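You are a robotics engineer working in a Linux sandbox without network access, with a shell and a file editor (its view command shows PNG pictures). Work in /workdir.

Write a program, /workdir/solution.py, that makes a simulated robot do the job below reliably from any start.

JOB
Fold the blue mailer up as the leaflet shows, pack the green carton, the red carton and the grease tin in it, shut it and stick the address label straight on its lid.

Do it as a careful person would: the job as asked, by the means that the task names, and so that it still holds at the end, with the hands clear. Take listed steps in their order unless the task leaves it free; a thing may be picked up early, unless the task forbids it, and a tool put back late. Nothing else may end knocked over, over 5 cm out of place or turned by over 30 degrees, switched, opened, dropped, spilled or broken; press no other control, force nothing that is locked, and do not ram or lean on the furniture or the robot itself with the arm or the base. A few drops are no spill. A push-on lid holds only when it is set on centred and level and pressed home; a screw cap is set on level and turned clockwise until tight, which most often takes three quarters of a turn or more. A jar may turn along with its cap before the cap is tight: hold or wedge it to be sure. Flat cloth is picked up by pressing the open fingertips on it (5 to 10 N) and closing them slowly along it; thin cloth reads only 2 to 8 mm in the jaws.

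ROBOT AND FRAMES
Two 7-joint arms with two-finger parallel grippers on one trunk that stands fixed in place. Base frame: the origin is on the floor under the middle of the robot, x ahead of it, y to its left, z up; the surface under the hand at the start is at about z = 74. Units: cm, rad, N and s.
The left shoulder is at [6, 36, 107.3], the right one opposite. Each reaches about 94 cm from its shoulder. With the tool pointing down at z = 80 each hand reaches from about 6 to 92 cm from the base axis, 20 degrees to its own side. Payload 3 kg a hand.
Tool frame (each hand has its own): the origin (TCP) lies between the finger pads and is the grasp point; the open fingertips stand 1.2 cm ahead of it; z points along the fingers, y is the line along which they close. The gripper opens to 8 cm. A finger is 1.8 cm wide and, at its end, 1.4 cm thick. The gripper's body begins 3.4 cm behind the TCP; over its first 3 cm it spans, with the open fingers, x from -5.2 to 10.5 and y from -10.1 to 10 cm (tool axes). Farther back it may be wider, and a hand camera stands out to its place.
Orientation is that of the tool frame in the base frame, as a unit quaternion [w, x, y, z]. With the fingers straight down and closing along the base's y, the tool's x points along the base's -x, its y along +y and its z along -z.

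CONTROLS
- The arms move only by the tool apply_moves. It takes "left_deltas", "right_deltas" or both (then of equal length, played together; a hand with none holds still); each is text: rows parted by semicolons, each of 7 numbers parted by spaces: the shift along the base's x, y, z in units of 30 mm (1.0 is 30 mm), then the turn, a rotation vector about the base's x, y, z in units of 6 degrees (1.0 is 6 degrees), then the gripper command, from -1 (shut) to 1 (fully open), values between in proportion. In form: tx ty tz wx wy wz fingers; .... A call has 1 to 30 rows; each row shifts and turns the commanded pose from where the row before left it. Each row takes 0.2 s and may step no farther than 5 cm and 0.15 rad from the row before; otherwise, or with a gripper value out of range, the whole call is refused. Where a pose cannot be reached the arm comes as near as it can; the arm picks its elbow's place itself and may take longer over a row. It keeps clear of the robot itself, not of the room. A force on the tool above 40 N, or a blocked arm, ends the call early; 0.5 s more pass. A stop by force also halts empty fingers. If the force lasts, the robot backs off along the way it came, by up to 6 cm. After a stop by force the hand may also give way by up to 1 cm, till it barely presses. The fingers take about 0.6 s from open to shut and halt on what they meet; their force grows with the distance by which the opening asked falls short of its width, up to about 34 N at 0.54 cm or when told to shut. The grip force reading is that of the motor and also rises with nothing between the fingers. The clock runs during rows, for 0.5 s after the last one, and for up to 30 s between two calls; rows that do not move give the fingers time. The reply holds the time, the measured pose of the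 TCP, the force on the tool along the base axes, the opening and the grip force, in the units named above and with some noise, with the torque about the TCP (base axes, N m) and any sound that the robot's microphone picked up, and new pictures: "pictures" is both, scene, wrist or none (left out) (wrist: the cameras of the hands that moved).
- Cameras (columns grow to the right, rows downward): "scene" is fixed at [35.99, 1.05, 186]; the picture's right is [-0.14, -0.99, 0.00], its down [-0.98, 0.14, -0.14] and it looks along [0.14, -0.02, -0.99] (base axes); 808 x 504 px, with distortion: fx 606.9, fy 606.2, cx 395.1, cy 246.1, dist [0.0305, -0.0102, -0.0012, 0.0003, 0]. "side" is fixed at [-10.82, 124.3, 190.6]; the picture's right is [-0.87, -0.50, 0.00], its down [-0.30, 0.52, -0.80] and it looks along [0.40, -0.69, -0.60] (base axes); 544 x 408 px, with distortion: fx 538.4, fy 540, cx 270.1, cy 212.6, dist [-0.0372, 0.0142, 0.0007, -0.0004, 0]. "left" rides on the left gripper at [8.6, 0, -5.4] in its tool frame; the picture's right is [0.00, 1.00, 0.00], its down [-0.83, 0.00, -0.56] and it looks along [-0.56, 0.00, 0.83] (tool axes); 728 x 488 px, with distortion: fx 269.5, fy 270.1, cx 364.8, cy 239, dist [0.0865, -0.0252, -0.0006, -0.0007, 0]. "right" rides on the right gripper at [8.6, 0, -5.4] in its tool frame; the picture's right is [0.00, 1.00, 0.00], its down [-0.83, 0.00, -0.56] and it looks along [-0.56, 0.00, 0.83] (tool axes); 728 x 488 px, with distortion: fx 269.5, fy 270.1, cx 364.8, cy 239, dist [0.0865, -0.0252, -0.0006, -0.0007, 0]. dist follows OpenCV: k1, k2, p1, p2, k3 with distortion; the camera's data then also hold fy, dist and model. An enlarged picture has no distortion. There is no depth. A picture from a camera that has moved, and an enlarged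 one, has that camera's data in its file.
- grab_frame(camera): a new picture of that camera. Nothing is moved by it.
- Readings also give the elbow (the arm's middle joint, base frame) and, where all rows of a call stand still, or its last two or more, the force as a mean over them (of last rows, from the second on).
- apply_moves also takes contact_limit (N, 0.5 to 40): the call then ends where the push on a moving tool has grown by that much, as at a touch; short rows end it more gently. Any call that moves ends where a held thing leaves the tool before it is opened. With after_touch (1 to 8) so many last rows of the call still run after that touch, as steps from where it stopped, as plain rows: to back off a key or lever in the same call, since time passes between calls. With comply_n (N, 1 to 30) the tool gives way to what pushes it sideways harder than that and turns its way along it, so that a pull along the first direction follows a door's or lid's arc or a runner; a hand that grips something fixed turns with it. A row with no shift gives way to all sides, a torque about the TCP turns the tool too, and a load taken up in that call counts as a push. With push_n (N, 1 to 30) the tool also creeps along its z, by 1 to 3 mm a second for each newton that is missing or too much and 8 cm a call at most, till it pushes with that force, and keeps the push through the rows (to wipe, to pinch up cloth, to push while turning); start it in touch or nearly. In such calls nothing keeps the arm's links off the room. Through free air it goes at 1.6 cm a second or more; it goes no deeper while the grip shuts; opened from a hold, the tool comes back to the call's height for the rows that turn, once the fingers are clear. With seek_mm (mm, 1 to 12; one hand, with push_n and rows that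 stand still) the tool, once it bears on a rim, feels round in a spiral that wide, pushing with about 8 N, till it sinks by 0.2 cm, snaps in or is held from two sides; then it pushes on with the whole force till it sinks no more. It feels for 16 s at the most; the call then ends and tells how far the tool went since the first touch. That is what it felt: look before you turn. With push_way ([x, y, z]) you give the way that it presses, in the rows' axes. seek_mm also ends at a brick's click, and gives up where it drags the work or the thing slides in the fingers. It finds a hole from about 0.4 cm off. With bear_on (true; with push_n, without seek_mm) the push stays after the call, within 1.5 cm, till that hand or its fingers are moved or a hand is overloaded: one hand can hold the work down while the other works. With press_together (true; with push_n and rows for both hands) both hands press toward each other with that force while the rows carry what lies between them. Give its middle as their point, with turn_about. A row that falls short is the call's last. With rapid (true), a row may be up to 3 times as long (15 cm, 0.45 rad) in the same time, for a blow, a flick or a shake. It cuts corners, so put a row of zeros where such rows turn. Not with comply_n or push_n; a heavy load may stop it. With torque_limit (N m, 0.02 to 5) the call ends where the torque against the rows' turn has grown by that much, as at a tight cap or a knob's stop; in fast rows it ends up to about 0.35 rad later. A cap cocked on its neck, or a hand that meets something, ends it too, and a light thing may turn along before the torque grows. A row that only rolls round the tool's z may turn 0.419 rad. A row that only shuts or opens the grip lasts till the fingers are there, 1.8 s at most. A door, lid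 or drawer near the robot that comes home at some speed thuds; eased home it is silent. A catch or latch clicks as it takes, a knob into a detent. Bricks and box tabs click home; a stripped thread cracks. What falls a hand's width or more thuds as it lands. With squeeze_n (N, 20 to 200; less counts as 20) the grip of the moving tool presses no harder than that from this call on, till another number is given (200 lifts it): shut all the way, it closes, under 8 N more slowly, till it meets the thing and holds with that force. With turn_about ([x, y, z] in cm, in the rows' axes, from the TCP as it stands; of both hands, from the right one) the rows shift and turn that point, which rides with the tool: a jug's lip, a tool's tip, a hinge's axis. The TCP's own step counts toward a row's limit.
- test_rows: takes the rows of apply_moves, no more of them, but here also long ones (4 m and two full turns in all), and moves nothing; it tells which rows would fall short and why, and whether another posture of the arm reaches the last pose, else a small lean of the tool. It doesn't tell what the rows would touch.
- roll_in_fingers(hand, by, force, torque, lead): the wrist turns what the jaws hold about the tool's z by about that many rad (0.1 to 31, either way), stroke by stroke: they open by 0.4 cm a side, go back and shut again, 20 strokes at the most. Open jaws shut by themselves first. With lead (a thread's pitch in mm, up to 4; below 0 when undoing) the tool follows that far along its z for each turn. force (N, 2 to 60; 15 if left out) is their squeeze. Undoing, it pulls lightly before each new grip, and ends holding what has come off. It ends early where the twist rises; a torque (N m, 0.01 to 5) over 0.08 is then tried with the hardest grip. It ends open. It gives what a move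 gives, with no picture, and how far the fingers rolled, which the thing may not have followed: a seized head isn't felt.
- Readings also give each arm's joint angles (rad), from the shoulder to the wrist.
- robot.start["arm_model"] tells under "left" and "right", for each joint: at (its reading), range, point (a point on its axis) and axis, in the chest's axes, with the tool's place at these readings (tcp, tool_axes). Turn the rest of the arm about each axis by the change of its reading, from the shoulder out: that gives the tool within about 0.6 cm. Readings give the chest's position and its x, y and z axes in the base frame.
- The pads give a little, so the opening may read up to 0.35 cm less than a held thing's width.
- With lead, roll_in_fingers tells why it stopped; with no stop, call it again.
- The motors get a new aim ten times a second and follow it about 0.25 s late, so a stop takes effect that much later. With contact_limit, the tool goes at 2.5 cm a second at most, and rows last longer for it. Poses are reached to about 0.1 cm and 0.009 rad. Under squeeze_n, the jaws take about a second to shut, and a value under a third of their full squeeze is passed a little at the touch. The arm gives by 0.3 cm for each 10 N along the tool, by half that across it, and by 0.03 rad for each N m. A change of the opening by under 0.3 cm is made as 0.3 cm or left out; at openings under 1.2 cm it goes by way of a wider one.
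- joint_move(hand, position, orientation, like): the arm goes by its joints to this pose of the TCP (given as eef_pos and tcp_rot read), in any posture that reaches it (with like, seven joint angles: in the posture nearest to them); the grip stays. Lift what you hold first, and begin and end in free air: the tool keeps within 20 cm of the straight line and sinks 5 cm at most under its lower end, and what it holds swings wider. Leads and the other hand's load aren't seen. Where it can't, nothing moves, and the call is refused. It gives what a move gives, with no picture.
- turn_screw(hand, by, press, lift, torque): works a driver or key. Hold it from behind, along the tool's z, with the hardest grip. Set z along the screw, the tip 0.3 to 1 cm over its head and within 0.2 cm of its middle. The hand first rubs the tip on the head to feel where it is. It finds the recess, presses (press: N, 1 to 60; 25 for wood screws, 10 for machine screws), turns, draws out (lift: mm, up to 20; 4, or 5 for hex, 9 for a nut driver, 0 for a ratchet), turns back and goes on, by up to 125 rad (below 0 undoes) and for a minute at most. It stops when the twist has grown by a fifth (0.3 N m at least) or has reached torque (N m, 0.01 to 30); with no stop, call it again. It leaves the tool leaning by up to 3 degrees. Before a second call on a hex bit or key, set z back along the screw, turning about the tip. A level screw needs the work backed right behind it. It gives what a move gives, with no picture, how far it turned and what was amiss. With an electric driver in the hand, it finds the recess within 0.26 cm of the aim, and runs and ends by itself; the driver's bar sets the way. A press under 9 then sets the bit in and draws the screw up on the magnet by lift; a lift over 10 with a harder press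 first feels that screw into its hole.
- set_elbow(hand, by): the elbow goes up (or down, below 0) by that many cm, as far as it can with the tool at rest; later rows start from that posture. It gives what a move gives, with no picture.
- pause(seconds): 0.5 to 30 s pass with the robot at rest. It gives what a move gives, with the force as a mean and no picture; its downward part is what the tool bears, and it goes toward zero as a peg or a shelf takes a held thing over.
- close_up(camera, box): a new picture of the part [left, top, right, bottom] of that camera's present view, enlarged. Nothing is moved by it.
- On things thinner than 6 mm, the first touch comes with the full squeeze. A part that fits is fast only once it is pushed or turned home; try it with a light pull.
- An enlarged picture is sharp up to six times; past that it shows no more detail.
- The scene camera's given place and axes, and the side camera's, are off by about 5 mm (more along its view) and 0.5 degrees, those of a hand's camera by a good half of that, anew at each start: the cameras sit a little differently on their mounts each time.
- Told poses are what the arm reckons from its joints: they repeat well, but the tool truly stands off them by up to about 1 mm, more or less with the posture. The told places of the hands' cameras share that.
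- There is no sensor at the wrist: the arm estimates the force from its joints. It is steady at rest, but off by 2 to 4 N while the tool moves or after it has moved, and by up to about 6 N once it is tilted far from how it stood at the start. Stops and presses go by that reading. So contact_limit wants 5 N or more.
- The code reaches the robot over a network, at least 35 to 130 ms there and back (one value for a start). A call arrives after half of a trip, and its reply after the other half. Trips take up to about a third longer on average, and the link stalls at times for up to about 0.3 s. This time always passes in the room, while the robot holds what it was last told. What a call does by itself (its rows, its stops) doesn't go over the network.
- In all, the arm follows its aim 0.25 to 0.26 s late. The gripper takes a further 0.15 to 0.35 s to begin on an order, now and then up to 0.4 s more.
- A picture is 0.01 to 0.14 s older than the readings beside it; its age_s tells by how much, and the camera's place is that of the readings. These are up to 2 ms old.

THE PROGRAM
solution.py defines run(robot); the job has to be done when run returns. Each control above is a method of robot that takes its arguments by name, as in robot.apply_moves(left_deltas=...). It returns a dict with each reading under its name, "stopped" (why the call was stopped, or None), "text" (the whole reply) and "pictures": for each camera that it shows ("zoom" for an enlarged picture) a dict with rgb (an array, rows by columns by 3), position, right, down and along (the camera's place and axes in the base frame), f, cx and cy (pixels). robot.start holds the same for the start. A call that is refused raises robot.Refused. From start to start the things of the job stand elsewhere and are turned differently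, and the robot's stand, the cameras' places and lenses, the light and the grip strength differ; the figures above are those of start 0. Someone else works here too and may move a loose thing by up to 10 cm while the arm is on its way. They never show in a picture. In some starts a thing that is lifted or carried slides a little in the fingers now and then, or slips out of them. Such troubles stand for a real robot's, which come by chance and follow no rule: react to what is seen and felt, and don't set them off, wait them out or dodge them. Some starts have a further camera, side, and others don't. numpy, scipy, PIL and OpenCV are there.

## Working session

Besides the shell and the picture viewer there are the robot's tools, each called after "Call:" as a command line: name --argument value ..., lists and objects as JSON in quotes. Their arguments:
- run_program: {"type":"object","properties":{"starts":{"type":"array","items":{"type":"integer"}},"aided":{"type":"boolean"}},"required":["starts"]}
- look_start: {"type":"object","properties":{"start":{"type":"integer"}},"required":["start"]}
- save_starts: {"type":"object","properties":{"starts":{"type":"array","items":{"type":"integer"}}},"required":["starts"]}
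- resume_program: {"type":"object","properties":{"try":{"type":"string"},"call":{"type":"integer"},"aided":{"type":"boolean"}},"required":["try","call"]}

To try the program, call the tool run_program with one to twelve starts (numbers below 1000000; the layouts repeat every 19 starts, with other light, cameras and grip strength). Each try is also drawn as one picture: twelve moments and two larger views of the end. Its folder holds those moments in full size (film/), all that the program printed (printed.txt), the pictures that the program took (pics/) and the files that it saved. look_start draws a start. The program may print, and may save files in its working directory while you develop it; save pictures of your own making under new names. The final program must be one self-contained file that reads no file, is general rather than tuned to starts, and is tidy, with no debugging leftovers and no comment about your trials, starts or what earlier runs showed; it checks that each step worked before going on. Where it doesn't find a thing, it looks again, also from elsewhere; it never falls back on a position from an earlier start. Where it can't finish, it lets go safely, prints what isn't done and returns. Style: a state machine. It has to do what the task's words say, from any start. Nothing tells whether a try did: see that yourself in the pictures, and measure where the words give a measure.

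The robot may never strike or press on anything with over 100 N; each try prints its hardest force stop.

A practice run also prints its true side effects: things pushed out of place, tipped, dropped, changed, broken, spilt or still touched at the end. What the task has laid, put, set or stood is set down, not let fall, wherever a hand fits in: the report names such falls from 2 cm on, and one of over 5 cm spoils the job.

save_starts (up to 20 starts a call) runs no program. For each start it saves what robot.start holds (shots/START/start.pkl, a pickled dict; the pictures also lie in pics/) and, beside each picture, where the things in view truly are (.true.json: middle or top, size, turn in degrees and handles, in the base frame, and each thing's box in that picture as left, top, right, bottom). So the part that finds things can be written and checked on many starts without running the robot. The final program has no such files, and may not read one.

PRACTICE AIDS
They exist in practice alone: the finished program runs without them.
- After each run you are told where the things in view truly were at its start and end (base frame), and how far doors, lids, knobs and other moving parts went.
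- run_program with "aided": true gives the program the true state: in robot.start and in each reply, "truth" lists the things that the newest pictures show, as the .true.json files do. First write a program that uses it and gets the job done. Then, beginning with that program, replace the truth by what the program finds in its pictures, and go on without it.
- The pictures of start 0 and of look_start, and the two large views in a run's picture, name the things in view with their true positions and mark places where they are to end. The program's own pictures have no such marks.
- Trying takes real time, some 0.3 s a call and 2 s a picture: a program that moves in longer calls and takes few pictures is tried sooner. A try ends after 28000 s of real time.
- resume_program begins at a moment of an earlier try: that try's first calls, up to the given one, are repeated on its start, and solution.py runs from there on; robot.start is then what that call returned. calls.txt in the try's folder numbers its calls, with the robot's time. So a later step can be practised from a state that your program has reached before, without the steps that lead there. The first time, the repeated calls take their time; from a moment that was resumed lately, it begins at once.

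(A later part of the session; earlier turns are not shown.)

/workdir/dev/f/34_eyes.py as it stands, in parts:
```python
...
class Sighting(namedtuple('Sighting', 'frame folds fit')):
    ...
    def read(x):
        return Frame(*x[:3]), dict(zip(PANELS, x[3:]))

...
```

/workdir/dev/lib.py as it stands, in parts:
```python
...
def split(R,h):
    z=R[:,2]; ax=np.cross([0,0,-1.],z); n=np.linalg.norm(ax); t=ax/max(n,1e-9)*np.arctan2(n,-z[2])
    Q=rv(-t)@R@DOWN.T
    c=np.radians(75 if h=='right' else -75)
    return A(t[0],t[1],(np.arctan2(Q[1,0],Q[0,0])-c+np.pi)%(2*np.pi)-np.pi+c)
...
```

```bash
cd /workdir; cat dev/f/30_sight.py; cat dev/f/90_dev.py dev/f/91_truth.py dev/res.py
```

```text
# ---------------------------------------------------------------- pictures

CELL = 0.25         # of the plans in which small things are sought


def ramp(values, low, high):
    return np.clip((values - low) / (high - low), 0, 1)


def unveiled(tint, light):
    """A tint as it would be without the glare that lightens and pales it."""
    return tint * (1 + 2.2 * np.maximum(light + 0.1, 0))


# For each colour: how much a pixel has of it (1 surely, 0 surely not, between for greys), told from
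# its blue tint, its green tint and its lightness; and the channel mix that drops across its edges.
Colour = namedtuple('Colour', 'share mix')
BLUE = Colour(lambda blue, green, light: ramp(blue - 2 * np.maximum(green - 0.2, 0), -0.4, 0.7), (-1, 0, 1))
GREEN = Colour(lambda blue, green, light: ramp(unveiled(green, light), 0.05, 0.3)
               * ramp(blue - 1.2 * green, 0.6, 0.3), (-1, 1, 0))
RED = Colour(lambda blue, green, light: ramp(unveiled(-green, light), 0.08, 0.3), (1, -1, 0))
WHITE = Colour(lambda blue, green, light: ramp(light, -0.5, 0.1) * ramp(np.abs(blue), 0.4, 0.2), (0, 0, 1))
GREY = Colour(lambda blue, green, light: ramp(light, -1.0, -0.5) * ramp(np.abs(blue), 0.35, 0.2)
              * ramp(np.abs(green), 0.15, 0.08), (0, 0, 1))
WOOD = Colour(lambda blue, green, light: ramp(-blue, 0.15, 0.3) * ramp(np.abs(green), 0.25, 0.15), (1, 0, -1))


class Camera:
    """What is learnt about a camera: its colour cast, and its mount's error (a shift and a turn in its axes)."""

    def __init__(self):
        self.cast, self.mount = 0.0, np.zeros(6)

    def balance(self, views):
        """Sets the cast so that the table's wood gets its usual tint."""
        blue = np.concatenate([view.raw_tints[0][::4, ::4].ravel() for view in views])
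        self.cast = float(np.median(blue[(blue > -0.9) & (blue < -0.2)])) + 0.45


class View:
    """A picture with its camera."""

    def __init__(self, picture, camera):
        self.camera, self.rgb = camera, picture['rgb'].astype(np.float32)
        self.told_position = vec(*picture['position'])
        self.told_axes = np.array([picture['right'], picture['down'], picture['along']], float)
        self.focal = vec(picture['f'], picture.get('fy', picture['f']))
        self.centre = vec(picture['cx'], picture['cy'])
        self.dist = vec(*picture['dist']) if picture.get('dist') is not None else np.zeros(5)
        self.size = vec(*self.rgb.shape[1::-1])
        self.shares = {}

    @property
    def position(self):
        return self.told_position + self.camera.mount[:3] @ self.told_axes

    def project(self, points):
        """Pixels of points in the base frame; far outside the picture for those behind the camera."""
        seen = (np.asarray(points, float) - self.position) @ (rot(self.camera.mount[3:]) @ self.told_axes).T
        flat = seen[..., :2] / np.maximum(seen[..., 2:], 1e-3)
        x, y = flat[..., 0], flat[..., 1]
        k1, k2, p1, p2, k3 = self.dist
        r2 = x * x + y * y
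        gain = 1 + r2 * (k1 + r2 * (k2 + r2 * k3))
        bent = np.stack([x * gain + 2 * p1 * x * y + p2 * (r2 + 2 * x * x),
                         y * gain + p1 * (r2 + 2 * y * y) + 2 * p2 * x * y], -1)
        return np.where(r2[..., None] < 2.9, self.centre + self.focal * bent, -1e4)

    def cell_at(self, points):
        """The size of a pixel there."""
        return np.linalg.norm(points - self.position, axis=-1) / self.focal[0]

    def shows(self, pixels, margin=0):
        return ((pixels >= margin) & (pixels <= self.size - 1 - margin)).all(-1)

    @cached_property
    def raw_tints(self):
        red, green, blue = cv2.split(np.log(cv2.GaussianBlur(self.rgb, (0, 0), 0.6) + 8))
        return blue - red, green - (red + blue) / 2, green - np.percentile(green[::8, ::8], 60)

    @property
    def tints(self):
        blue, green, light = self.raw_tints
        return blue - self.camera.cast, green, light

    def share(self, colour):
        if colour not in self.shares:
            self.shares[colour] = colour.share(*self.tints).astype(np.float32)
        return self.shares[colour]

    def plan(self, colour, points):
        """The colour's share at a grid of points; NaN where they are out of the picture."""
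        pixels = self.project(points)
        return np.where(self.shows(pixels), sample(self.share(colour), pixels), np.nan)


def sample(image, pixels):
    return cv2.remap(image, pixels.astype(np.float32), None, cv2.INTER_LINEAR, borderMode=cv2.BORDER_REPLICATE)


def grid(x0, x1, y0, y1, z, cell):
    """Points on a level plane: x grows along the rows, y down the columns."""
    x, y = np.meshgrid(np.arange(x0, x1, cell), np.arange(y0, y1, cell))
    return np.stack([x, y, np.full_like(x, z)], -1)


def around(point, radius, cell=CELL):
    x, y, z = point
    return grid(x - radius, x + radius, y - radius, y + radius, z, cell)


def cast(points, eye, z):
    """The x and y at which points fall on a level plane when seen from the eye."""
    return eye[:2] + (points - eye)[:, :2] * (z - eye[2]) / (points - eye)[:, 2:]


# ---------------------------------------------------------------- fitting shapes to pictures

def unit(vectors):
    return vectors / np.linalg.norm(vectors, axis=-1, keepdims=True)


class Shape:
    """The flat convex plates of a thing that have one colour, with samples along their edges.

    A placing of it is each plate's turn and shift into the base frame. Plates of no thickness
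    show their upper face only. creases gives a plate's parent and a point and a way of their hinge.
    """

    def __init__(self, colour, outlines, thickness=0.0, creases=(), spacing=0.5):
        self.colour, self.thickness = colour, thickness
        self.borders = np.tile(vec(0, 0, -1), (len(outlines), max(map(len, outlines)), 1))
        rows = []
        for index, outline in enumerate(outlines):
            if cv2.contourArea(np.float32(outline), True) < 0:
                outline = outline[::-1]
            for edge, (start, end) in enumerate(zip(outline, np.roll(outline, -1, 0))):
                way, count = unit(end - start), max(int(np.linalg.norm(end - start) / spacing), 1)
                self.borders[index, edge] = way[1], -way[0], way[0] * start[1] - way[1] * start[0]
                rows += [(*(start + (end - start) * (i + 0.5) / count), *way, index, index, 0) for i in range(count)]
        rows = np.array(rows)
        self.rim = [rows[rows[:, 4] == index, :2] for index in range(len(outlines))]
        if creases:                                             # on a blank, edges between plates are not cut
            beyond = rows[:, :2] + 0.1 * rows[:, [3, 2]] * (1, -1)
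            rows = rows[~self.within(beyond[None]).any(0)]
        hinges = [(*(point + along * way), *way, index, parent, side)
                  for index, parent, point, way, half in creases
                  for along in np.arange(0.3 - half, half, spacing) for side in (1, -1)]
        rows = np.vstack([rows] + hinges)
        self.points = np.c_[rows[:, :2], np.full(len(rows), thickness / 2)]
        self.ways = np.c_[rows[:, 2:4], np.zeros(len(rows))]
        self.plate, self.parent, self.side = rows[:, 4:].astype(int).T

    def within(self, spots):
        return (spots @ self.borders[..., :2].transpose(0, 2, 1) + self.borders[:, None, :, 2] <= 0).all(-1)

    def first_hit(self, placing, eye, points):
        """The plate that the ray to each point meets first, or -1."""
        R, t = placing
        start = (eye - t)[:, None] @ R - rise(self.thickness / 2)
        ways = (points - eye) @ R
        share = -start[..., 2] / (ways[..., 2] + 1e-9)
        hit = self.within(start[..., :2] + share[..., None] * ways[..., :2]) & (share > 0)
        if not self.thickness:
            hit &= start[..., 2] > 0
        return np.where(hit.any(0), np.where(hit, share, np.inf).argmin(0), -1)

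    def edges(self, placing, view):
        """The samples at which the colour must end in this view: plate, place on it, pixel, way out, cm a pixel."""
        R, t = (part[self.plate] for part in placing)
        middle, way = np.einsum('nij,nj->ni', R, self.points) + t, np.einsum('nij,nj->ni', R, self.ways)
        toward, cell, cut = unit(view.position - middle), view.cell_at(middle), self.side == 0
        face = np.sign((toward * R[..., 2]).sum(1))
        out = unit(np.cross(way, toward)) * np.where(cut, face, self.side)[:, None]
        points = middle + self.thickness * np.where(cut[:, None], R[..., 2] * face[:, None] / 2, 0.6 * out)
        margin = (self.thickness * np.where(cut, 0.5, 0.9) + 2 * cell)[:, None]
        outer, inner, shallow, deep = (self.first_hit(placing, view.position, points + shift * out) for shift in (
            margin, -margin, -0.9 * self.thickness, -margin - 3 * cell[:, None]))
        in_sight = ((inner == self.plate) | (inner == self.parent)) & (cut | ((shallow == inner) & (deep == inner)))
        bare_core = cut & (self.thickness * (np.cross(way, R[..., 2]) * toward).sum(1) > 1.2 * cell)
        pixels = view.project(points)
        used = in_sight & ((outer < 0) | bare_core) & view.shows(pixels, 4)
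        along = unit(view.project(points[used] + 0.05 * way[used]) - pixels[used] + 1e-9)
        normals = along[:, ::-1] * (1, -1)
        step = ((view.project(points[used] + 0.05 * out[used]) - pixels[used]) * normals).sum(1)
        return (self.plate[used], np.einsum('nji,nj->ni', R[used], (points - t)[used]), pixels[used],
                normals * np.sign(step)[:, None], 0.05 / np.maximum(np.abs(step), 1e-3))

    def outlines(self, placing, eye):
        """The rims, in the base frame, of the plates that can be seen from there."""
        return [np.c_[rim, np.full(len(rim), self.thickness / 2)] @ R.T + t
                for rim, R, t in zip(self.rim, *placing) if self.thickness or (eye - t) @ R[:, 2] > 0]


def find_edges(view, colour, pixels, normals, reach):
    """Along each normal, within reach pixels: how far off the colour ends, and how clearly (0 to 1)."""
    step = np.maximum(reach / 16, 1)
    offsets = np.arange(-19, 20) * step[:, None]
    lines = pixels[:, None] + offsets[..., None] * normals[:, None]
    aside = (normals[:, ::-1] * (1, -1))[:, None]
    share, level = (sum(sample(image, lines + shift * aside) for shift in (-2, -1, 0, 1, 2)) / 5
                    for image in (view.share(colour), view.rgb ** 2))
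    inside, outside = (share[:, 1:-5] + share[:, 2:-4]) / 2, (share[:, 4:-2] + share[:, 5:-1]) / 2
    distance = np.abs(offsets[:, 3:-3]) / reach[:, None]
    drop = (inside - outside) * (inside > 0.7) * (distance <= 1) * view.shows(lines[:, 3:-3], 2)
    rows, best = np.arange(len(pixels)), (drop * (1 - 0.5 * distance)).argmax(1)
    near = best[:, None] + np.arange(1, 5)
    fall = np.maximum(-np.diff(level @ colour.mix, axis=1)[rows[:, None], near], 0) ** 2 + 1e-6
    return ((fall * (near - 18.5)).sum(1) / fall.sum(1)) * step, ramp(drop[rows, best], 0.2, 0.7)


class Fit(namedtuple('Fit', 'x found sought clearest')):
    """The fitted values; how many edge samples were found of those sought, and how many in the best view."""

    def merit(self):
        return self.found - 0.25 * self.sought


def fit(shape, place, x, spread, views, reaches):
    """Adjusts the values x, which place turns into a placing, till the shape's edges lie on those in the views."""
    x = prior = vec(*x)
    spread = vec(*spread)
    for reach in reaches:
        placing = place(x)
        seen = [(view, *shape.edges(placing, view)) for view in views]
        seen = [part for part in seen if len(part[1])]
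        if not seen:
            return Fit(x, 0, 0, 0)

        def across(values):
            R, t = place(values)
            return np.concatenate([
                (view.project(np.einsum('nij,nj->ni', R[plate], points) + t[plate]) * normals).sum(1)
                for view, plate, points, _, normals, _ in seen])

        gaps, clear = np.hstack([find_edges(view, shape.colour, pixels, normals, np.maximum(reach / cell, 3))
                                 for view, _, _, pixels, normals, cell in seen])
        cell = np.concatenate([part[5] for part in seen])
        noise = np.hypot(0.4, 0.1 / cell)
        slopes = (np.stack([across(x + 0.01 * step) for step in np.eye(len(x))], 1) - across(x)[:, None]) / 0.01
        change = np.zeros(len(x))
        for scale in (1, 0.6, 0.4, 0.3, 0.3):
            miss = (gaps - slopes @ change) / np.maximum(scale * reach / cell, 1.3 * noise)
            weights = clear / (1 + miss ** 2) ** 2 / (8 * noise ** 2)
            change = np.linalg.solve(slopes.T * weights @ slopes + np.diag(spread ** -2),
                                     slopes.T * weights @ gaps + (prior - x) / spread ** 2)
        x = x + change
    place(x)
    found = (clear > 0.2) & (np.abs(gaps - slopes @ change) < 1.5 * noise)
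    by_view = np.split(found, np.cumsum([len(part[1]) for part in seen]))
    return Fit(x, found.sum(), len(found), max(map(np.sum, by_view)))


def silhouette(rims, shape):
    """A mask of the outlines, which are given in pixels."""
    mask = np.zeros(shape, np.uint8)
    for rim in rims:
        cv2.fillPoly(mask, [np.round(rim * 16).astype(np.int32)], 1, shift=4)
    return mask


def search(evidence, points, outlines_at, yaws, ring):
    """The x, y and yaw at which outlines best enclose the evidence at a grid of points, and how well (1 at best)."""
    cell, best = points[0, 1, 0] - points[0, 0, 0], (-np.inf,)
    for yaw in yaws:
        rims = outlines_at(yaw)
        half = int((np.abs(np.vstack(rims)).max() + ring) / cell) + 2
        inside = silhouette([rim / cell + half for rim in rims], (2 * half + 1,) * 2)
        border = cv2.dilate(inside, np.ones((2 * int(ring / cell) + 1,) * 2, np.uint8)) - inside
        scores = cv2.filter2D(np.float32(evidence), -1, inside / inside.sum() - 1.5 * border / border.sum(),
                              borderType=cv2.BORDER_REPLICATE)
        best = max(best, (scores.max(), *points.reshape(-1, 3)[scores.argmax(), :2], yaw))
    return best[1:], best[0]


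def cover(shape, placing, views, least=0.6):
    """How much more than that least share of its colour the shape's silhouette covers, in about square cm."""
    total = 0.0
    for view in views:
        rims = [view.project(rim) for rim in shape.outlines(placing, view.position)]
        share = view.share(shape.colour)
        mask = silhouette([rim for rim in rims if rim.min() > -4e3], share.shape)
        total += (cv2.mean(share, mask)[0] - least) * cv2.countNonZero(mask) * view.cell_at(placing[1][0]) ** 2
    return total




# ================= dev only
import sys, json, time, traceback
np.set_printoptions(precision=2, suppress=True, linewidth=200)
LOG = open('log.txt', 'w')
REC = open('looks.jsonl', 'w')
def log(*a):
    print(*a, file=LOG); LOG.flush()
def where():
    f = sys._getframe(); n = []
    while f:
        if f.f_code.co_name in Job.__dict__ and f.f_code.co_name not in ('go', 'run'): n.append('%s:%d' % (f.f_code.co_name, f.f_lineno))
        f = f.f_back
    return '<'.join(n)
TR = {}; ALL = {}; NC = [0]; PICS = []
def absorb(r):
    for t in r.get('truth') or []: TR[t['name']] = t; ALL[t['name']] = t
_call = Arms.call
def call(self, control, **k):
    try: r = _call(self, control, **k)
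    except Trouble as e:
        log('REFUSED', e); NC[0] += 1; raise
    NC[0] += 1
    if control in ('grab_frame', 'close_up'):
        absorb(r); PICS.append((NC[0], k['camera'], control == 'close_up')); return r
    hs = [h for h in HANDS if h + '_deltas' in k or k.get('hand') == h]
    ex = [l for l in r['text'].split('\n') if not l.startswith(('left_', 'right_', 'chest', 'clock', 'stopped', 'stops so far')) and 'joints allow' not in l and l.strip()]
    log('#%d t=%.0f %s' % (NC[0], r['clock'], where().split('<')[0] if control == 'apply_moves' else control),
        *['| %s e%.2f F%d,%d,%d o%.2f el%d,%d' % (h[0], np.linalg.norm(vec(*r[h + '_eef_pos']) - self.aim[h].p), *np.round(r[h + '_force']), r[h + '_opening'], *r[h + '_elbow'][:2]) for h in hs],
        (r['stopped'] or '')[:95], *[e[-110:] for e in ex])
    return r
Arms.call = call
ROWS = open('rows.jsonl', 'w')
_play = Arms.play
def play(self, rows, **k):
    for h, ps in rows.items():
        ROWS.write(json.dumps(dict(h=h, n=NC[0] + 1, w=where().replace('<run', ''), q=self.now[h + '_joint angles'], P=[[*p.p.round(2), *rotvec(p.R).round(2)] for p in ps])) + '\n')
    ROWS.flush(); return _play(self, rows, **k)
Arms.play = play
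_str = Arms.straighten
def straighten(self, hand):
    j = vec(*self.now[hand + '_joint angles']); _str(self, hand); log('   straighten', hand, j, vec(*self.now[hand + '_joint angles']))
Arms.straighten = straighten
NAMES = {'front': 'front wall', 'back': 'back wall', 'lid': 'lid', 'tuck': 'tuck flap'}
for e in END.values():
    NAMES.update({e + ' outer': e + ' outer wall', e + ' top': e + ' wall top', e + ' inner': e + ' inner wall', e + ' front ear': e + ' front ear', e + ' back ear': e + ' back ear', e + ' wing': e + ' lid wing'})
SHORT = {n: ''.join(w[0].upper() if w in ('left', 'right', 'front', 'back') else w[0] if w != 'ear' else '' for w in n.split()) if n not in ('lid', 'tuck') else n for n in NAMES}
PIV = {'front': (0, -5.66), 'back': (0, 5.66), 'lid': (0, 12.59), 'tuck': (0, 23.53)}
for sg, e in END.items():
    PIV.update({e + ' outer': (9.83 * sg, 0), e + ' top': (16.73 * sg, 0), e + ' inner': (17.41 * sg, 0), e + ' front ear': (9.48 * sg, -9.19), e + ' back ear': (9.48 * sg, 9.19), e + ' wing': (8.7 * sg, 17.9)})
def true_state(folds):
    got = {n: TR['blue mailer ' + m]['now'] for n, m in NAMES.items() if 'blue mailer ' + m in TR}
    full = dict(folds, **got); P = []; Q = []; W = []
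    m = TR.get('blue mailer')
    if m: P.append((0, 0)); Q.append(m['centre'][:2]); W.append(1)
    for n in got:
        chain = []; p = PANELS[n].parent
        while p != 'floor': chain.append(p); p = PANELS[p].parent
        w = 1 if all(c in got for c in chain) else .15
        if n in ('tuck', 'left wing', 'right wing') and w < 1: continue
        P.append(on_panel(n, full, *PIV[n], .15)[:2]); Q.append(TR['blue mailer ' + NAMES[n]]['pivot'][:2]); W.append(w)
    if not P: return None, got
    P, Q, W = np.array(P, float), np.array(Q, float), np.array(W)[:, None]
    pm, qm = (P * W).sum(0) / W.sum(), (Q * W).sum(0) / W.sum(); a, c = (P - pm) * W, Q - qm
    s_, c_ = (a[:, 0] * c[:, 1] - a[:, 1] * c[:, 0]).sum(), (a * c).sum()
    if m: s_ += 30 * sin(m['yaw']); c_ += 30 * cos(m['yaw'])
    if 'lid' in got: ax = TR['blue mailer lid']['axis']; s_ += 60 * ax[1]; c_ += 60 * ax[0]
    yaw = np.degrees(np.arctan2(s_, c_)); o = qm - rot_z(yaw)[:2, :2] @ pm
    return Frame(o[0], o[1], yaw), got
def fr(F): return F and [round(float(v), 2) for v in (F.x, F.y, F.yaw)]
def record(kind, **k):
    REC.write(json.dumps(dict(kind=kind, where=where(), pics=list(PICS), truth=TR, **k)) + '\n'); REC.flush()
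def fresh(): TR.clear(); PICS.clear()
def show(got): return ' '.join('%s=%.0f' % (SHORT[n], v) for n, v in got.items() if abs(v) > .9)
EDGES={0:28.5,1:25.5,2:38,3:24,4:29.5,5:29,6:43.5,7:34,8:40,9:29,10:40,11:25.5,12:39.5,13:39.5,14:34.5,15:39,16:34,17:34.5,18:40}
CENTRES=[(46.0,2.7),(43.3,-1),(50.7,-6.4),(35.5,7.5),(41.6,-3.1),(46.9,9.5),(56.3,16.5),(51,11.7),(56.4,8.1),(46,3.1),(56.6,-2.1),(38,4.2),(55.1,-4.8),(52.3,-2),(51.8,-2.1),(58.1,-3),(47.3,5.5),(46.3,6.4),(51.8,-6.1)]
REAR=[50.5,51,54,55,51.5,49,53.5,50.5,52.5,50.5,50,50.5,53.5,54,53.5,50,55,55,53.5]
def tframe(n): t = ALL[n]; return Frame(*t['centre'][:2], t['yaw'])
def tframe(n): t = ALL[n]; return Frame(*t['centre'][:2], t['yaw'])
def wrap_method(cls, name):
    def deco(f):
        orig = getattr(cls, name); setattr(cls, name, lambda self, *a, **k: f(orig, self, *a, **k)); return f
    return deco
LASTFIT = [None]
_sight = sight_mailer
def sight_mailer(*a):
    LASTFIT[0] = _sight(*a); return LASTFIT[0]
@wrap_method(Eyes, 'survey')
def _(orig, self):
    absorb(self.arms.now); fresh()
    try: M, B = orig(self)
    finally: T, _ = true_state(FLAT); record('survey', true=fr(T))
    lay = int(np.argmin([np.hypot(M.x - x, M.y - y) for x, y in CENTRES]))
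    log('layout', lay, fr(M), 'true', fr(T), 'edge %.1f rear %.1f' % (B.edge, B.rear), fr(B.board.frame), fr(label_frame(B.label)))
    log('CAL', json.dumps({n: [c.cast, *c.mount.round(3)] for n, c in self.cameras.items()}), json.dumps([B.edge, B.rear, fr(B.board.frame), B.label.top.tolist(), B.label.yaw]))
    return M, B
@wrap_method(Eyes, 'find_mailer')
def _(orig, self, frame, guesses, free, parked):
    fresh()
    try: return orig(self, frame, guesses, free, parked)
    finally:
        b = LASTFIT[0]; M, got = true_state(b.folds)
        record('mailer', prior=fr(frame), folds=guesses[0], guesses=guesses, free=free, true=fr(M), got=got, seen=fr(b.frame), seen_folds=b.folds)
        log('      LOOK', re.sub(r'^look:\d+<|<run.*', '', where()), fr(b.frame), 'd=%.2f s=%.2f' % (b.frame.offset_from(frame), b.share()), 'ERR=%.2f' % b.frame.offset_from(M) if M else '',
            *['%s=%.0f%s' % (SHORT.get(n, n), b.folds[n], '(%.0f)' % got[n] if n in got else '') for n in free], '|', show({n: v for n, v in got.items() if n not in free and abs(v - b.folds[n]) > 5 and n.split()[-1] not in ('top', 'inner')}))
def _find(orig, self, views, points):
    r = orig(self, views, points); name = next((n for n, s in GOODS.items() if s is self), 'address label'); t = TR.get(name)
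    record('find', name=name, near=points.mean((0, 1)).tolist())
    log('      FIND', name, len(views), r and (r.top, round(float(r.yaw), 1), round(float(r.height), 1)), t and (t['centre'], t['yaw'], t['tilt'])); PICS.clear(); return r
wrap_method(Plain, 'find')(_find); wrap_method(Carton, 'find')(_find); wrap_method(Tin, 'find')(_find)
@wrap_method(Eyes, 'find_held_label')
def _(orig, self, *a):
    fresh(); r = orig(self, *a); P = self.arms.pose('right'); t = TR.get('address label'); record('held', p=P.p.tolist(), R=P.R.tolist())
    log("      HELD", r and vec(*r), r and t and ((t['centre'] - P.p) @ P.R @ rot_y(r.lean), t['yaw'], t['tilt'])); return r
@wrap_method(Job, 'label_on_lid')
def _(orig, self):
    r = orig(self); log('      STUCK', vec(*r)); return r
STOP = None
class Halt(BaseException): pass
def _state(name):
    @wrap_method(Job, name)
    def _(orig, self):
        log('== %s' % name, 'call', NC[0])
        log('STATE', json.dumps(dict(state=name, call=NC[0], mailer=fr(self.mailer), folds=self.folds, hoped=self.hoped, to_do=self.to_do, side=self.side, clicks=self.arms.clicks, squeezes=self.squeezes, lean=self.lean, interrupted=self.interrupted, held=self.arms.held, places={k: v.tolist() for k, v in self.places.items()})))
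        if name == STOP: raise Halt
        try: return orig(self)
        except Trouble as e: log('TROUBLE', e); raise
for _n in 'survey overhang front_wall square_up back_wall side_wall centre pick take_up make_room place wing crease_tuck shut take_label stick_label smooth_label inspect recover'.split(): _state(_n)
_run = run
def run(robot):
    try: _run(robot)
    except Halt: pass
    except Exception: log(traceback.format_exc()); print(traceback.format_exc()[-600:])
# usage: res.py RUN CALL [custom.py] [STOP=state] : builds a dev solution that resumes the job
import sys, json, subprocess, re
run, call = sys.argv[1], int(sys.argv[2])
custom = next((a for a in sys.argv[3:] if a.endswith('.py')), None)
stop = next((a[5:] for a in sys.argv[3:] if a.startswith('STOP=')), None)
first = next((a[6:] for a in sys.argv[3:] if a.startswith('STATE=')), None)
L = open(f'/workdir/{run}/log.txt').read().split('\n')
cal = next(l for l in L if l.startswith('CAL'))[4:]
i = cal.index('} [') + 1
st = [json.loads(l[6:]) for l in L if l.startswith('STATE')]
st = [s for s in st if s['call'] <= call][-1]
code = f'''
_CAMS, _B, _S = json.loads({cal[:i]!r}), json.loads({cal[i:]!r}), json.loads({json.dumps(st)!r})
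STOP = {stop!r}
def _survey(self):
    e = self.eyes
    for n, c in _CAMS.items(): e.cameras[n].cast, e.cameras[n].mount = c[0], vec(*c[1:])
    e.overhead = e.view('scene'); e.table = grid(_B[0] - 4, _B[1], -62, 66, 0, 0.25)
    self.bench = Bench(_B[0], _B[1], Frame(*_B[2]), Thing(vec(*_B[3]), _B[4]))
    self.mailer = Frame(*_S['mailer'])
    for k in 'folds hoped to_do side squeezes lean interrupted'.split(): setattr(self, k, _S[k])
    self.arms.clicks = _S.get('clicks', 0)
    self.places = {{k: vec(*v) for k, v in _S['places'].items()}}
    self.arms.held = {{k: Hold(*v) for k, v in _S['held'].items()}}
    for h in HANDS:
        if self.arms.opening(h) < .4: self.arms.aim[h] = self.arms.aim[h].using(0)
        elif h in self.arms.held: self.arms.aim[h] = self.arms.aim[h].using(4.3)
    log('CAL', json.dumps(_CAMS), json.dumps(_B))
    if 'custom' in globals():
        r = custom(self)
        if not r: raise Halt
        return r
    return {first or st['state']!r}
Job.survey = _survey
_init = Arms.__init__
def _i(self, robot):
    robot.start.update(robot.pause(seconds=0.5)); _init(self, robot)
Arms.__init__ = _i
def snap(job, name, cams=('scene', 'left', 'right'), r=16):
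    from PIL import Image
    for c in cams:
        v = job.eyes.close_view(job.mailer.to_base((0, 0, 5)), r) if c == 'scene' else job.eyes.view(c) if c != 'side' else View(job.arms.call('grab_frame', camera='side')['pictures']['side'], Camera())
        Image.fromarray(v.rgb.astype('uint8')).save(f'{{name}}_{{c}}.png')
'''
if custom: code += open(custom).read()
open('/workdir/dev/f/92_res.py', 'w').write(code)
subprocess.run(['/workdir/dev/mk.sh', '90_dev.py', '91_truth.py', '92_res.py'])
print(st['state'], st['call'], st['mailer'])
```

```bash
cd /workdir; ls runs/149_start115 runs/149_start115/film; ls runs/149_start115/pics | wc -l; cat runs/149_start115/printed.txt; grep -n "" runs/149_start115/calls.txt | sed -n '255,420p' | cut -c1-170
```

```text
runs/149_start115:
calls.txt
film
film.png
pics
printed.txt
solution.py

runs/149_start115/film:
00_0s.png
01_41s.png
02_78s.png
03_135s.png
04_219s.png
05_308s.png
06_388s.png
07_541s.png
08_748s.png
09_975s.png
10_1082s.png
11_1210s.png
796
shut: the mailer is not seen clearly
Not done: shut the lid, stick the label
255:255 507.3 s apply_moves
256:256 510.9 s apply_moves
257:257 513.8 s apply_moves
258:258 513.9 s close_up
259:259 514.0 s grab_frame
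260:260 514.1 s grab_frame
261:261 514.5 s close_up
262:262 514.6 s grab_frame
263:263 514.7 s grab_frame
264:264 518.9 s apply_moves
265:265 519.0 s close_up
266:266 519.0 s grab_frame
267:267 519.1 s grab_frame
268:268 523.5 s apply_moves
269:269 526.8 s apply_moves
270:270 532.7 s apply_moves
271:271 541.2 s pause
272:272 543.8 s apply_moves
273:273 549.2 s apply_moves
274:274 552.2 s apply_moves
275:275 552.2 s close_up
276:276 552.3 s grab_frame
277:277 552.4 s grab_frame
278:278 555.9 s apply_moves
279:279 555.9 s close_up
280:280 556.0 s grab_frame
281:281 556.1 s grab_frame
282:282 560.5 s apply_moves
283:283 563.9 s apply_moves
284:284 570.2 s apply_moves
285:285 578.7 s pause
286:286 581.3 s apply_moves
287:287 585.3 s apply_moves
288:288 588.3 s apply_moves
289:289 588.4 s close_up
290:290 588.4 s grab_frame
291:291 588.5 s grab_frame
292:292 591.8 s apply_moves
293:293 591.8 s close_up
294:294 591.9 s grab_frame
295:295 592.0 s grab_frame
296:296 596.0 s apply_moves
297:297 601.8 s apply_moves
298:298 604.8 s apply_moves
299:299 608.3 s pause
300:300 610.9 s apply_moves
301:301 615.3 s apply_moves
302:302 617.6 s apply_moves
303:303 620.2 s joint_move
304:304 620.2 s close_up
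305:305 620.3 s grab_frame
306:306 620.4 s grab_frame
307:307 624.2 s apply_moves
308:308 624.3 s close_up
309:309 624.4 s grab_frame
310:310 624.4 s grab_frame
311:311 628.8 s apply_moves
312:312 631.2 s apply_moves
313:313 631.3 s close_up
314:314 631.3 s grab_frame
315:315 631.6 s grab_frame
316:316 634.6 s apply_moves
317:317 636.5 s apply_moves
318:318 638.9 s apply_moves
319:319 640.7 s apply_moves
320:320 641.5 s apply_moves
321:321 641.5 s close_up
322:322 641.6 s grab_frame
323:323 641.7 s grab_frame
324:324 646.4 s apply_moves
325:325 646.4 s close_up
326:326 646.5 s grab_frame
327:327 646.6 s grab_frame
328:328 651.0 s apply_moves
329:329 653.3 s apply_moves
330:330 653.4 s close_up
331:331 653.5 s grab_frame
332:332 653.5 s grab_frame
333:333 657.4 s apply_moves
334:334 657.5 s close_up
335:335 657.5 s grab_frame
336:336 657.6 s grab_frame
337:337 661.2 s apply_moves
338:338 661.2 s close_up
339:339 661.3 s grab_frame
340:340 661.4 s grab_frame
341:341 664.3 s apply_moves
342:342 664.4 s close_up
343:343 664.5 s grab_frame
344:344 664.5 s grab_frame
345:345 666.9 s apply_moves
346:346 666.9 s close_up
347:347 667.2 s grab_frame
348:348 667.3 s grab_frame
349:349 670.9 s apply_moves
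350:350 683.5 s pause
351:351 685.8 s apply_moves
352:352 688.4 s apply_moves
353:353 688.5 s close_up
354:354 688.5 s grab_frame
355:355 688.6 s grab_frame
356:356 692.9 s apply_moves
357:357 692.9 s close_up
358:358 693.0 s grab_frame
359:359 693.1 s grab_frame
360:360 699.4 s apply_moves
361:361 699.4 s close_up
362:362 699.5 s grab_frame
363:363 699.6 s grab_frame
364:364 701.8 s apply_moves
365:365 701.8 s close_up
366:366 701.9 s grab_frame
367:367 702.0 s grab_frame
368:368 705.3 s apply_moves
369:369 705.4 s close_up
370:370 705.5 s grab_frame
371:371 705.5 s grab_frame
372:372 708.1 s apply_moves
373:373 708.2 s close_up
374:374 708.2 s grab_frame
375:375 708.3 s grab_frame
376:376 711.9 s apply_moves
377:377 724.5 s pause
378:378 727.0 s apply_moves
379:379 729.6 s apply_moves
380:380 729.6 s close_up
381:381 729.7 s grab_frame
382:382 729.8 s grab_frame
383:383 733.8 s apply_moves
384:384 733.9 s close_up
385:385 733.9 s grab_frame
386:386 734.0 s grab_frame
387:387 740.1 s apply_moves
388:388 740.2 s close_up
389:389 740.2 s grab_frame
390:390 740.3 s grab_frame
391:391 743.1 s apply_moves
392:392 743.1 s close_up
393:393 743.2 s grab_frame
394:394 743.3 s grab_frame
395:395 747.8 s apply_moves
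396:396 747.9 s close_up
397:397 748.0 s grab_frame
398:398 748.0 s grab_frame
399:399 750.7 s apply_moves
400:400 750.8 s close_up
401:401 750.8 s grab_frame
402:402 750.9 s grab_frame
403:403 754.6 s apply_moves
404:404 767.1 s pause
405:405 769.5 s apply_moves
406:406 772.1 s apply_moves
407:407 772.1 s close_up
408:408 772.2 s grab_frame
409:409 772.3 s grab_frame
410:410 775.9 s apply_moves
411:411 776.0 s close_up
412:412 776.0 s grab_frame
413:413 776.1 s grab_frame
414:414 781.5 s apply_moves
415:415 781.6 s close_up
416:416 781.6 s grab_frame
417:417 781.7 s grab_frame
418:418 783.8 s apply_moves
419:419 783.8 s close_up
420:420 783.9 s grab_frame
```

View /workdir/runs/149_start115/film.png

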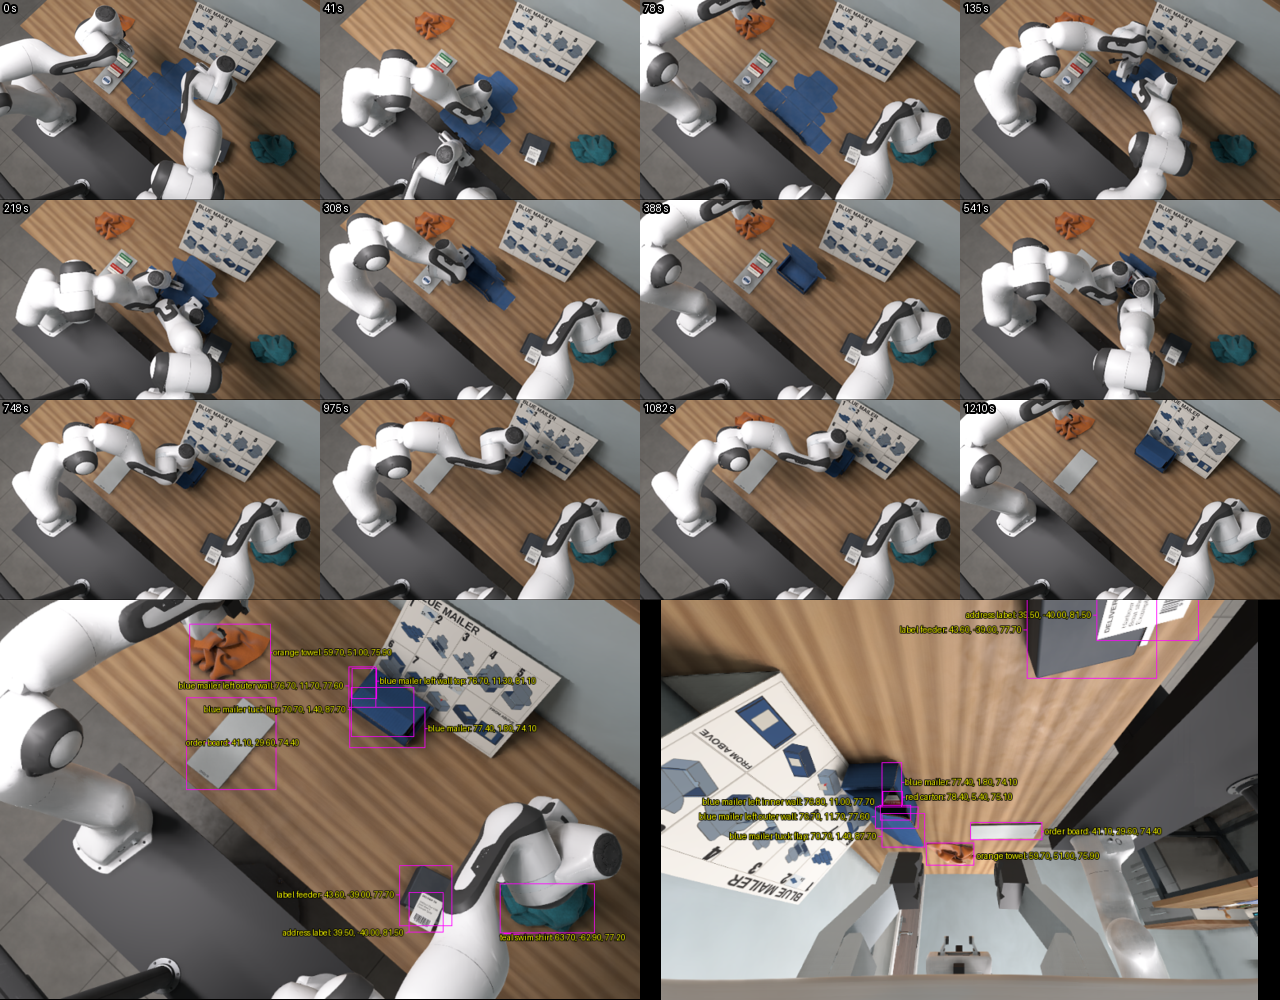

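```bash
cd /workdir; ls runs/149_start115/pics | sed -n '1,12p'; python3 - <<'E'
import re
L=open('/workdir/runs/149_start115/calls.txt').read().split('\n')
n=0
for l in L:
    p=l.split()
    if len(p)>=4 and p[3] in('grab_frame','close_up'):
        n+=1
        if 290<int(p[0])<385: print(p[0],p[3],n,end=' | ')
E
ls runs/149_start115/pics | grep png | sed -n '165,230p' | tr '\n' ' '
```

```text
000_left.json
000_left.png
000_right.json
000_right.png
000_scene.json
000_scene.png
000_side.json
000_side.png
002_scene.json
002_scene.png
003_left.json
003_left.png
291 grab_frame 124 | 293 close_up 125 | 294 grab_frame 126 | 295 grab_frame 127 | 304 close_up 128 | 305 grab_frame 129 | 306 grab_frame 130 | 308 close_up 131 | 309 grab_frame 132 | 310 grab_frame 133 | 313 close_up 134 | 314 grab_frame 135 | 315 grab_frame 136 | 321 close_up 137 | 322 grab_frame 138 | 323 grab_frame 139 | 325 close_up 140 | 326 grab_frame 141 | 327 grab_frame 142 | 330 close_up 143 | 331 grab_frame 144 | 332 grab_frame 145 | 334 close_up 146 | 335 grab_frame 147 | 336 grab_frame 148 | 338 close_up 149 | 339 grab_frame 150 | 340 grab_frame 151 | 342 close_up 152 | 343 grab_frame 153 | 344 grab_frame 154 | 346 close_up 155 | 347 grab_frame 156 | 348 grab_frame 157 | 353 close_up 158 | 354 grab_frame 159 | 355 grab_frame 160 | 357 close_up 161 | 358 grab_frame 162 | 359 grab_frame 163 | 361 close_up 164 | 362 grab_frame 165 | 363 grab_frame 166 | 365 close_up 167 | 366 grab_frame 168 | 367 grab_frame 169 | 369 close_up 170 | 370 grab_frame 171 | 371 grab_frame 172 | 373 close_up 173 | 374 grab_frame 174 | 375 grab_frame 175 | 380 close_up 176 | 381 grab_frame 177 | 382 grab_frame 178 | 384 close_up 179 | 398_zoom.png 399_left.png 400_right.png 402_zoom.png 403_left.png 404_right.png 406_zoom.png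 407_left.png 408_right.png 410_zoom.png 411_left.png 412_right.png 415_zoom.png 416_left.png 417_right.png 422_zoom.png 423_left.png 424_right.png 426_zoom.png 427_left.png 428_right.png 430_zoom.png 431_left.png 432_right.png 434_zoom.png 435_left.png 436_right.png 439_zoom.png 440_left.png 441_right.png 443_zoom.png 444_left.png 445_right.png 450_zoom.png 451_left.png 452_right.png 454_zoom.png 455_left.png 456_right.png 458_zoom.png 459_left.png 460_right.png 462_zoom.png 463_left.png 464_right.png 467_zoom.png 468_left.png 469_right.png 471_zoom.png 472_left.png 473_right.png 478_zoom.png 479_left.png 480_right.png 482_zoom.png 483_left.png 484_right.png 486_zoom.png 487_left.png 488_right.png 490_zoom.png 491_left.png 492_right.png 494_zoom.png 495_left.png 496_right.png 
```

```bash
cd /workdir; cd runs/149_start115/pics; ls | grep png | tr '\n' ' ' | cut -c1500-2600; cd /workdir; cat dev/mont.py
```

```text
png 297_zoom.png 298_left.png 299_right.png 301_zoom.png 302_left.png 303_right.png 312_zoom.png 313_left.png 314_right.png 316_zoom.png 317_left.png 318_right.png 327_zoom.png 328_left.png 329_right.png 331_zoom.png 332_left.png 333_right.png 343_zoom.png 344_left.png 345_right.png 347_zoom.png 348_left.png 349_right.png 352_zoom.png 353_left.png 354_right.png 361_zoom.png 362_left.png 363_right.png 365_zoom.png 366_left.png 367_right.png 370_zoom.png 371_left.png 372_right.png 374_zoom.png 375_left.png 376_right.png 378_zoom.png 379_left.png 380_right.png 382_zoom.png 383_left.png 384_right.png 386_zoom.png 387_left.png 388_right.png 394_zoom.png 395_left.png 396_right.png 398_zoom.png 399_left.png 400_right.png 402_zoom.png 403_left.png 404_right.png 406_zoom.png 407_left.png 408_right.png 410_zoom.png 411_left.png 412_right.png 415_zoom.png 416_left.png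 417_right.png 422_zoom.png 423_left.png 424_right.png 426_zoom.png 427_left.png 428_right.png 430_zoom.png 431_left.png 432_right.png 434_zoom.png 435_left.png 436_right.png 439_zoom.png 440_left.png 441_right.png 443_zoom.png 444_
import sys,cv2,numpy as np
def mont(files,out,cols=3,w=660):
    ims=[]
    for f in files:
        im=cv2.imread(f)
        if im is None: im=np.zeros((400,640,3),np.uint8)
        im=cv2.resize(im,(w,int(im.shape[0]*w/im.shape[1])),interpolation=cv2.INTER_AREA)
        cv2.putText(im,'/'.join(f.split('/')[-3:]),(4,14),0,0.45,(0,255,255),1)
        ims.append(im)
    h=max(i.shape[0] for i in ims)
    ims=[np.pad(i,((0,h-i.shape[0]),(0,0),(0,0))) for i in ims]
    while len(ims)%cols: ims.append(np.zeros_like(ims[0]))
    cv2.imwrite(out,np.vstack([np.hstack(ims[i:i+cols]) for i in range(0,len(ims),cols)]))
if __name__=='__main__':
    mont(sys.argv[4:],sys.argv[1],int(sys.argv[2]),int(sys.argv[3]))
```

```bash
cd /workdir/runs/149_start115/pics; python3 /workdir/dev/mont.py /workdir/v/m1.png 3 520 343_zoom.png 344_left.png 345_right.png 347_zoom.png 348_left.png 349_right.png 352_zoom.png 353_left.png 354_right.png 361_zoom.png 362_left.png 363_right.png
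```

```text
(no output)
```

View /workdir/v/m1.png

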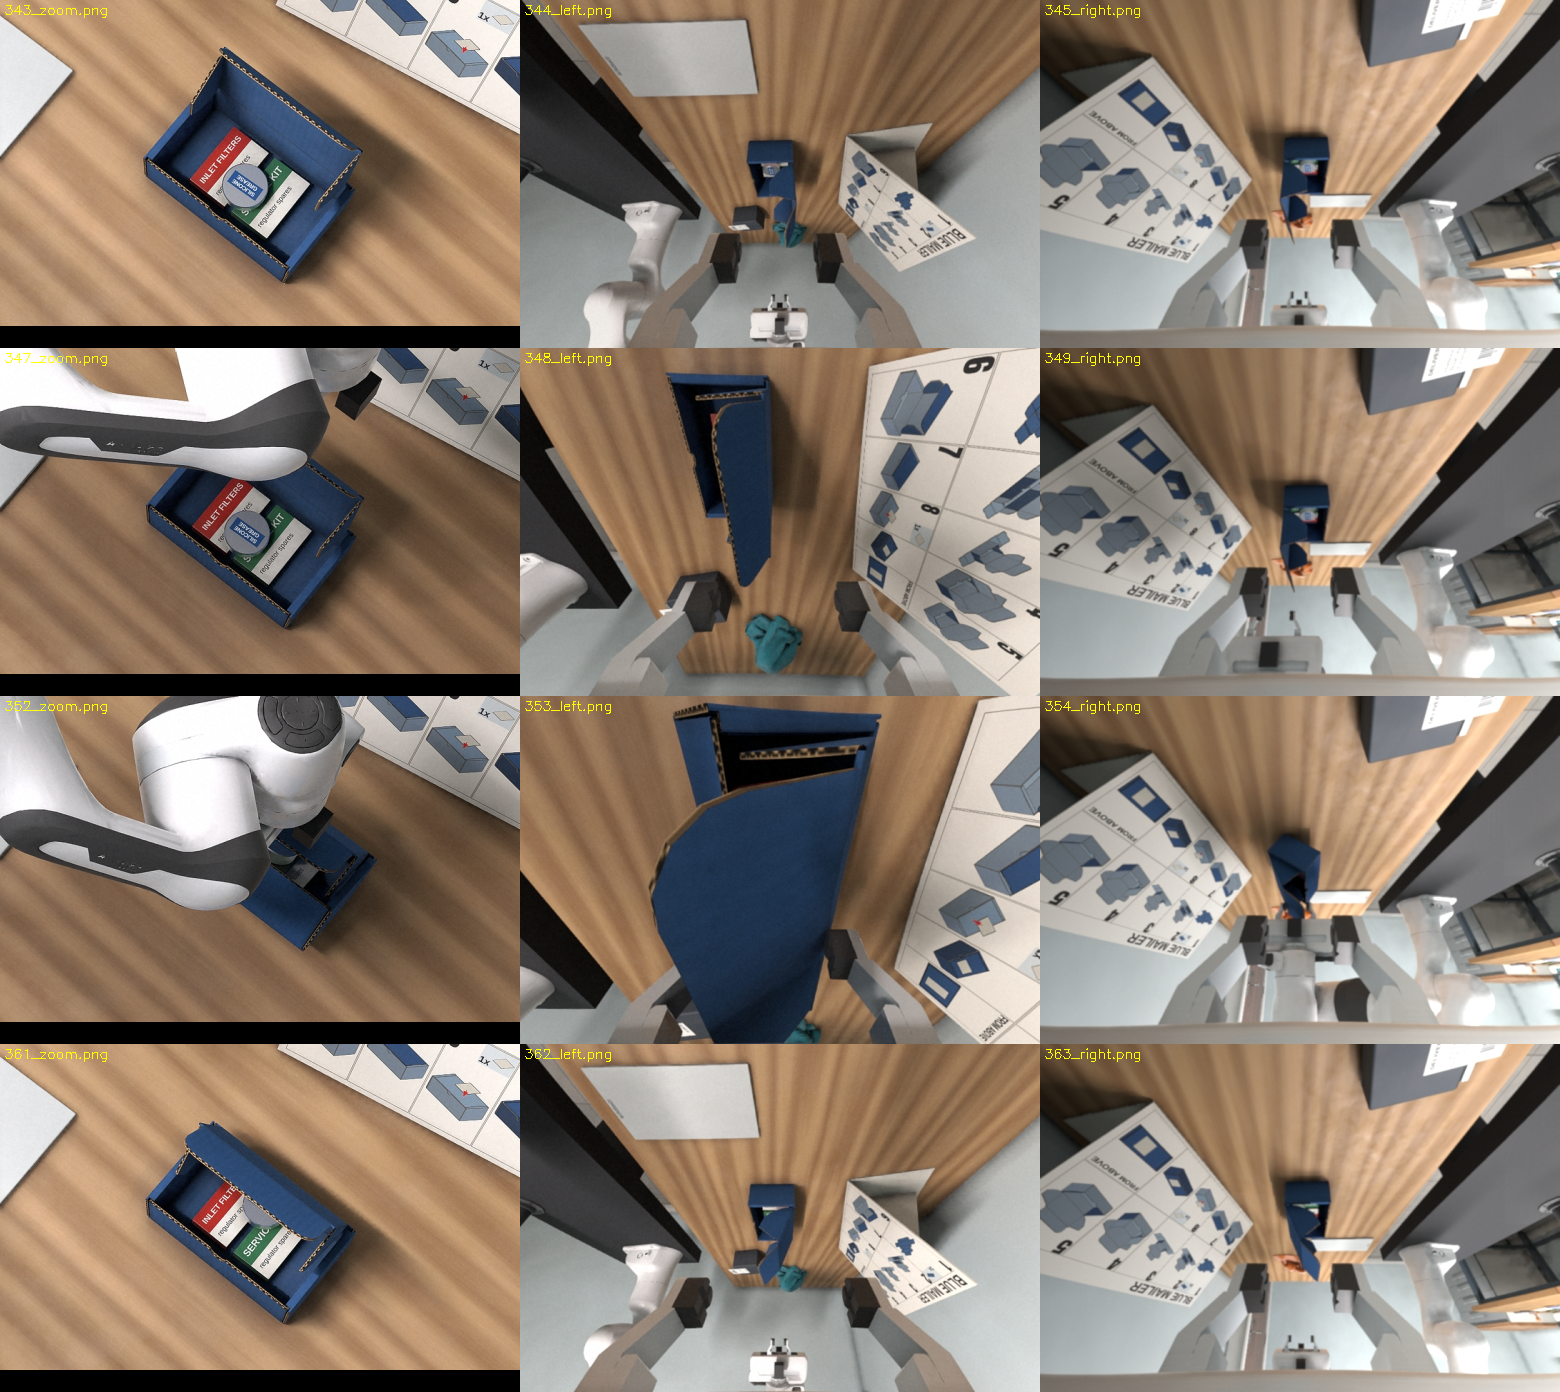

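```bash
cd /workdir/runs/149_start115/pics; python3 - <<'E'
import cv2,numpy as np
ims=[]
for n in (345,349,354,363,367,372,376,380,384,388,396,400):
    im=cv2.imread(f'{n}_right.png')
    c=im[170:350,290:450]
    c=cv2.resize(c,None,fx=2.4,fy=2.4,interpolation=cv2.INTER_CUBIC)
    c=np.uint8(255*(c/255.)**0.7)
    cv2.putText(c,str(n),(4,16),0,0.6,(0,255,255),2)
    ims.append(c)
cv2.imwrite('/workdir/v/m1.png',np.vstack([np.hstack(ims[i:i+4]) for i in (0,4,8)]))
E
cd /workdir; grep -h -A3 "== crease_tuck" runs/1[34]*/log.txt | grep -v STATE | head -0; for d in runs/14[0-8]_* runs/150_*; do [ -f $d/log.txt ] && grep -h "LOOK stand_back.*crease_tuck" $d/log.txt | sed "s|^ *|$d |" | cut -c1-200; done | head -50
```

```text
runs/146_start100 LOOK stand_back:1424<crease_tuck:1859 [57.17, -0.06, -89.47] d=0.04 s=0.83  tuck=24 lid=-1 | 
runs/146_start102 LOOK stand_back:1424<crease_tuck:1859 [56.69, -0.07, -90.21] d=0.08 s=0.88  tuck=25 lid=-1 | 
runs/146_start11 LOOK stand_back:1424<crease_tuck:1859 [56.81, -0.03, -89.97] d=0.14 s=0.84  tuck=23 lid=-3 | 
runs/146_start12 LOOK stand_back:1424<crease_tuck:1859 [56.56, -2.7, -89.81] d=0.09 s=0.83  tuck=25 lid=-0 | 
runs/146_start3 LOOK stand_back:1424<crease_tuck:1859 [56.81, 0.43, -88.77] d=0.32 s=0.81  tuck=25 lid=-1 | 
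runs/146_start6 LOOK stand_back:1424<crease_tuck:1859 [56.81, -0.07, -90.46] d=0.20 s=0.77  tuck=25 lid=-1 | 
runs/150_start114 LOOK stand_back:1424<crease_tuck:1860 [56.75, -0.16, -91.43] d=0.12 s=0.78 ERR=0.10 tuck=27(25) lid=-2 | Rw=92
runs/150_start115 LOOK stand_back:1424<crease_tuck:1860 [56.06, 0.15, -88.27] d=0.16 s=0.80 ERR=0.18 tuck=25(26) lid=-1 | 
runs/150_start118 LOOK stand_back:1424<crease_tuck:1860 [57.05, -0.31, -91.2] d=0.11 s=0.84 ERR=0.12 tuck=26(25) lid=-1 | 
```

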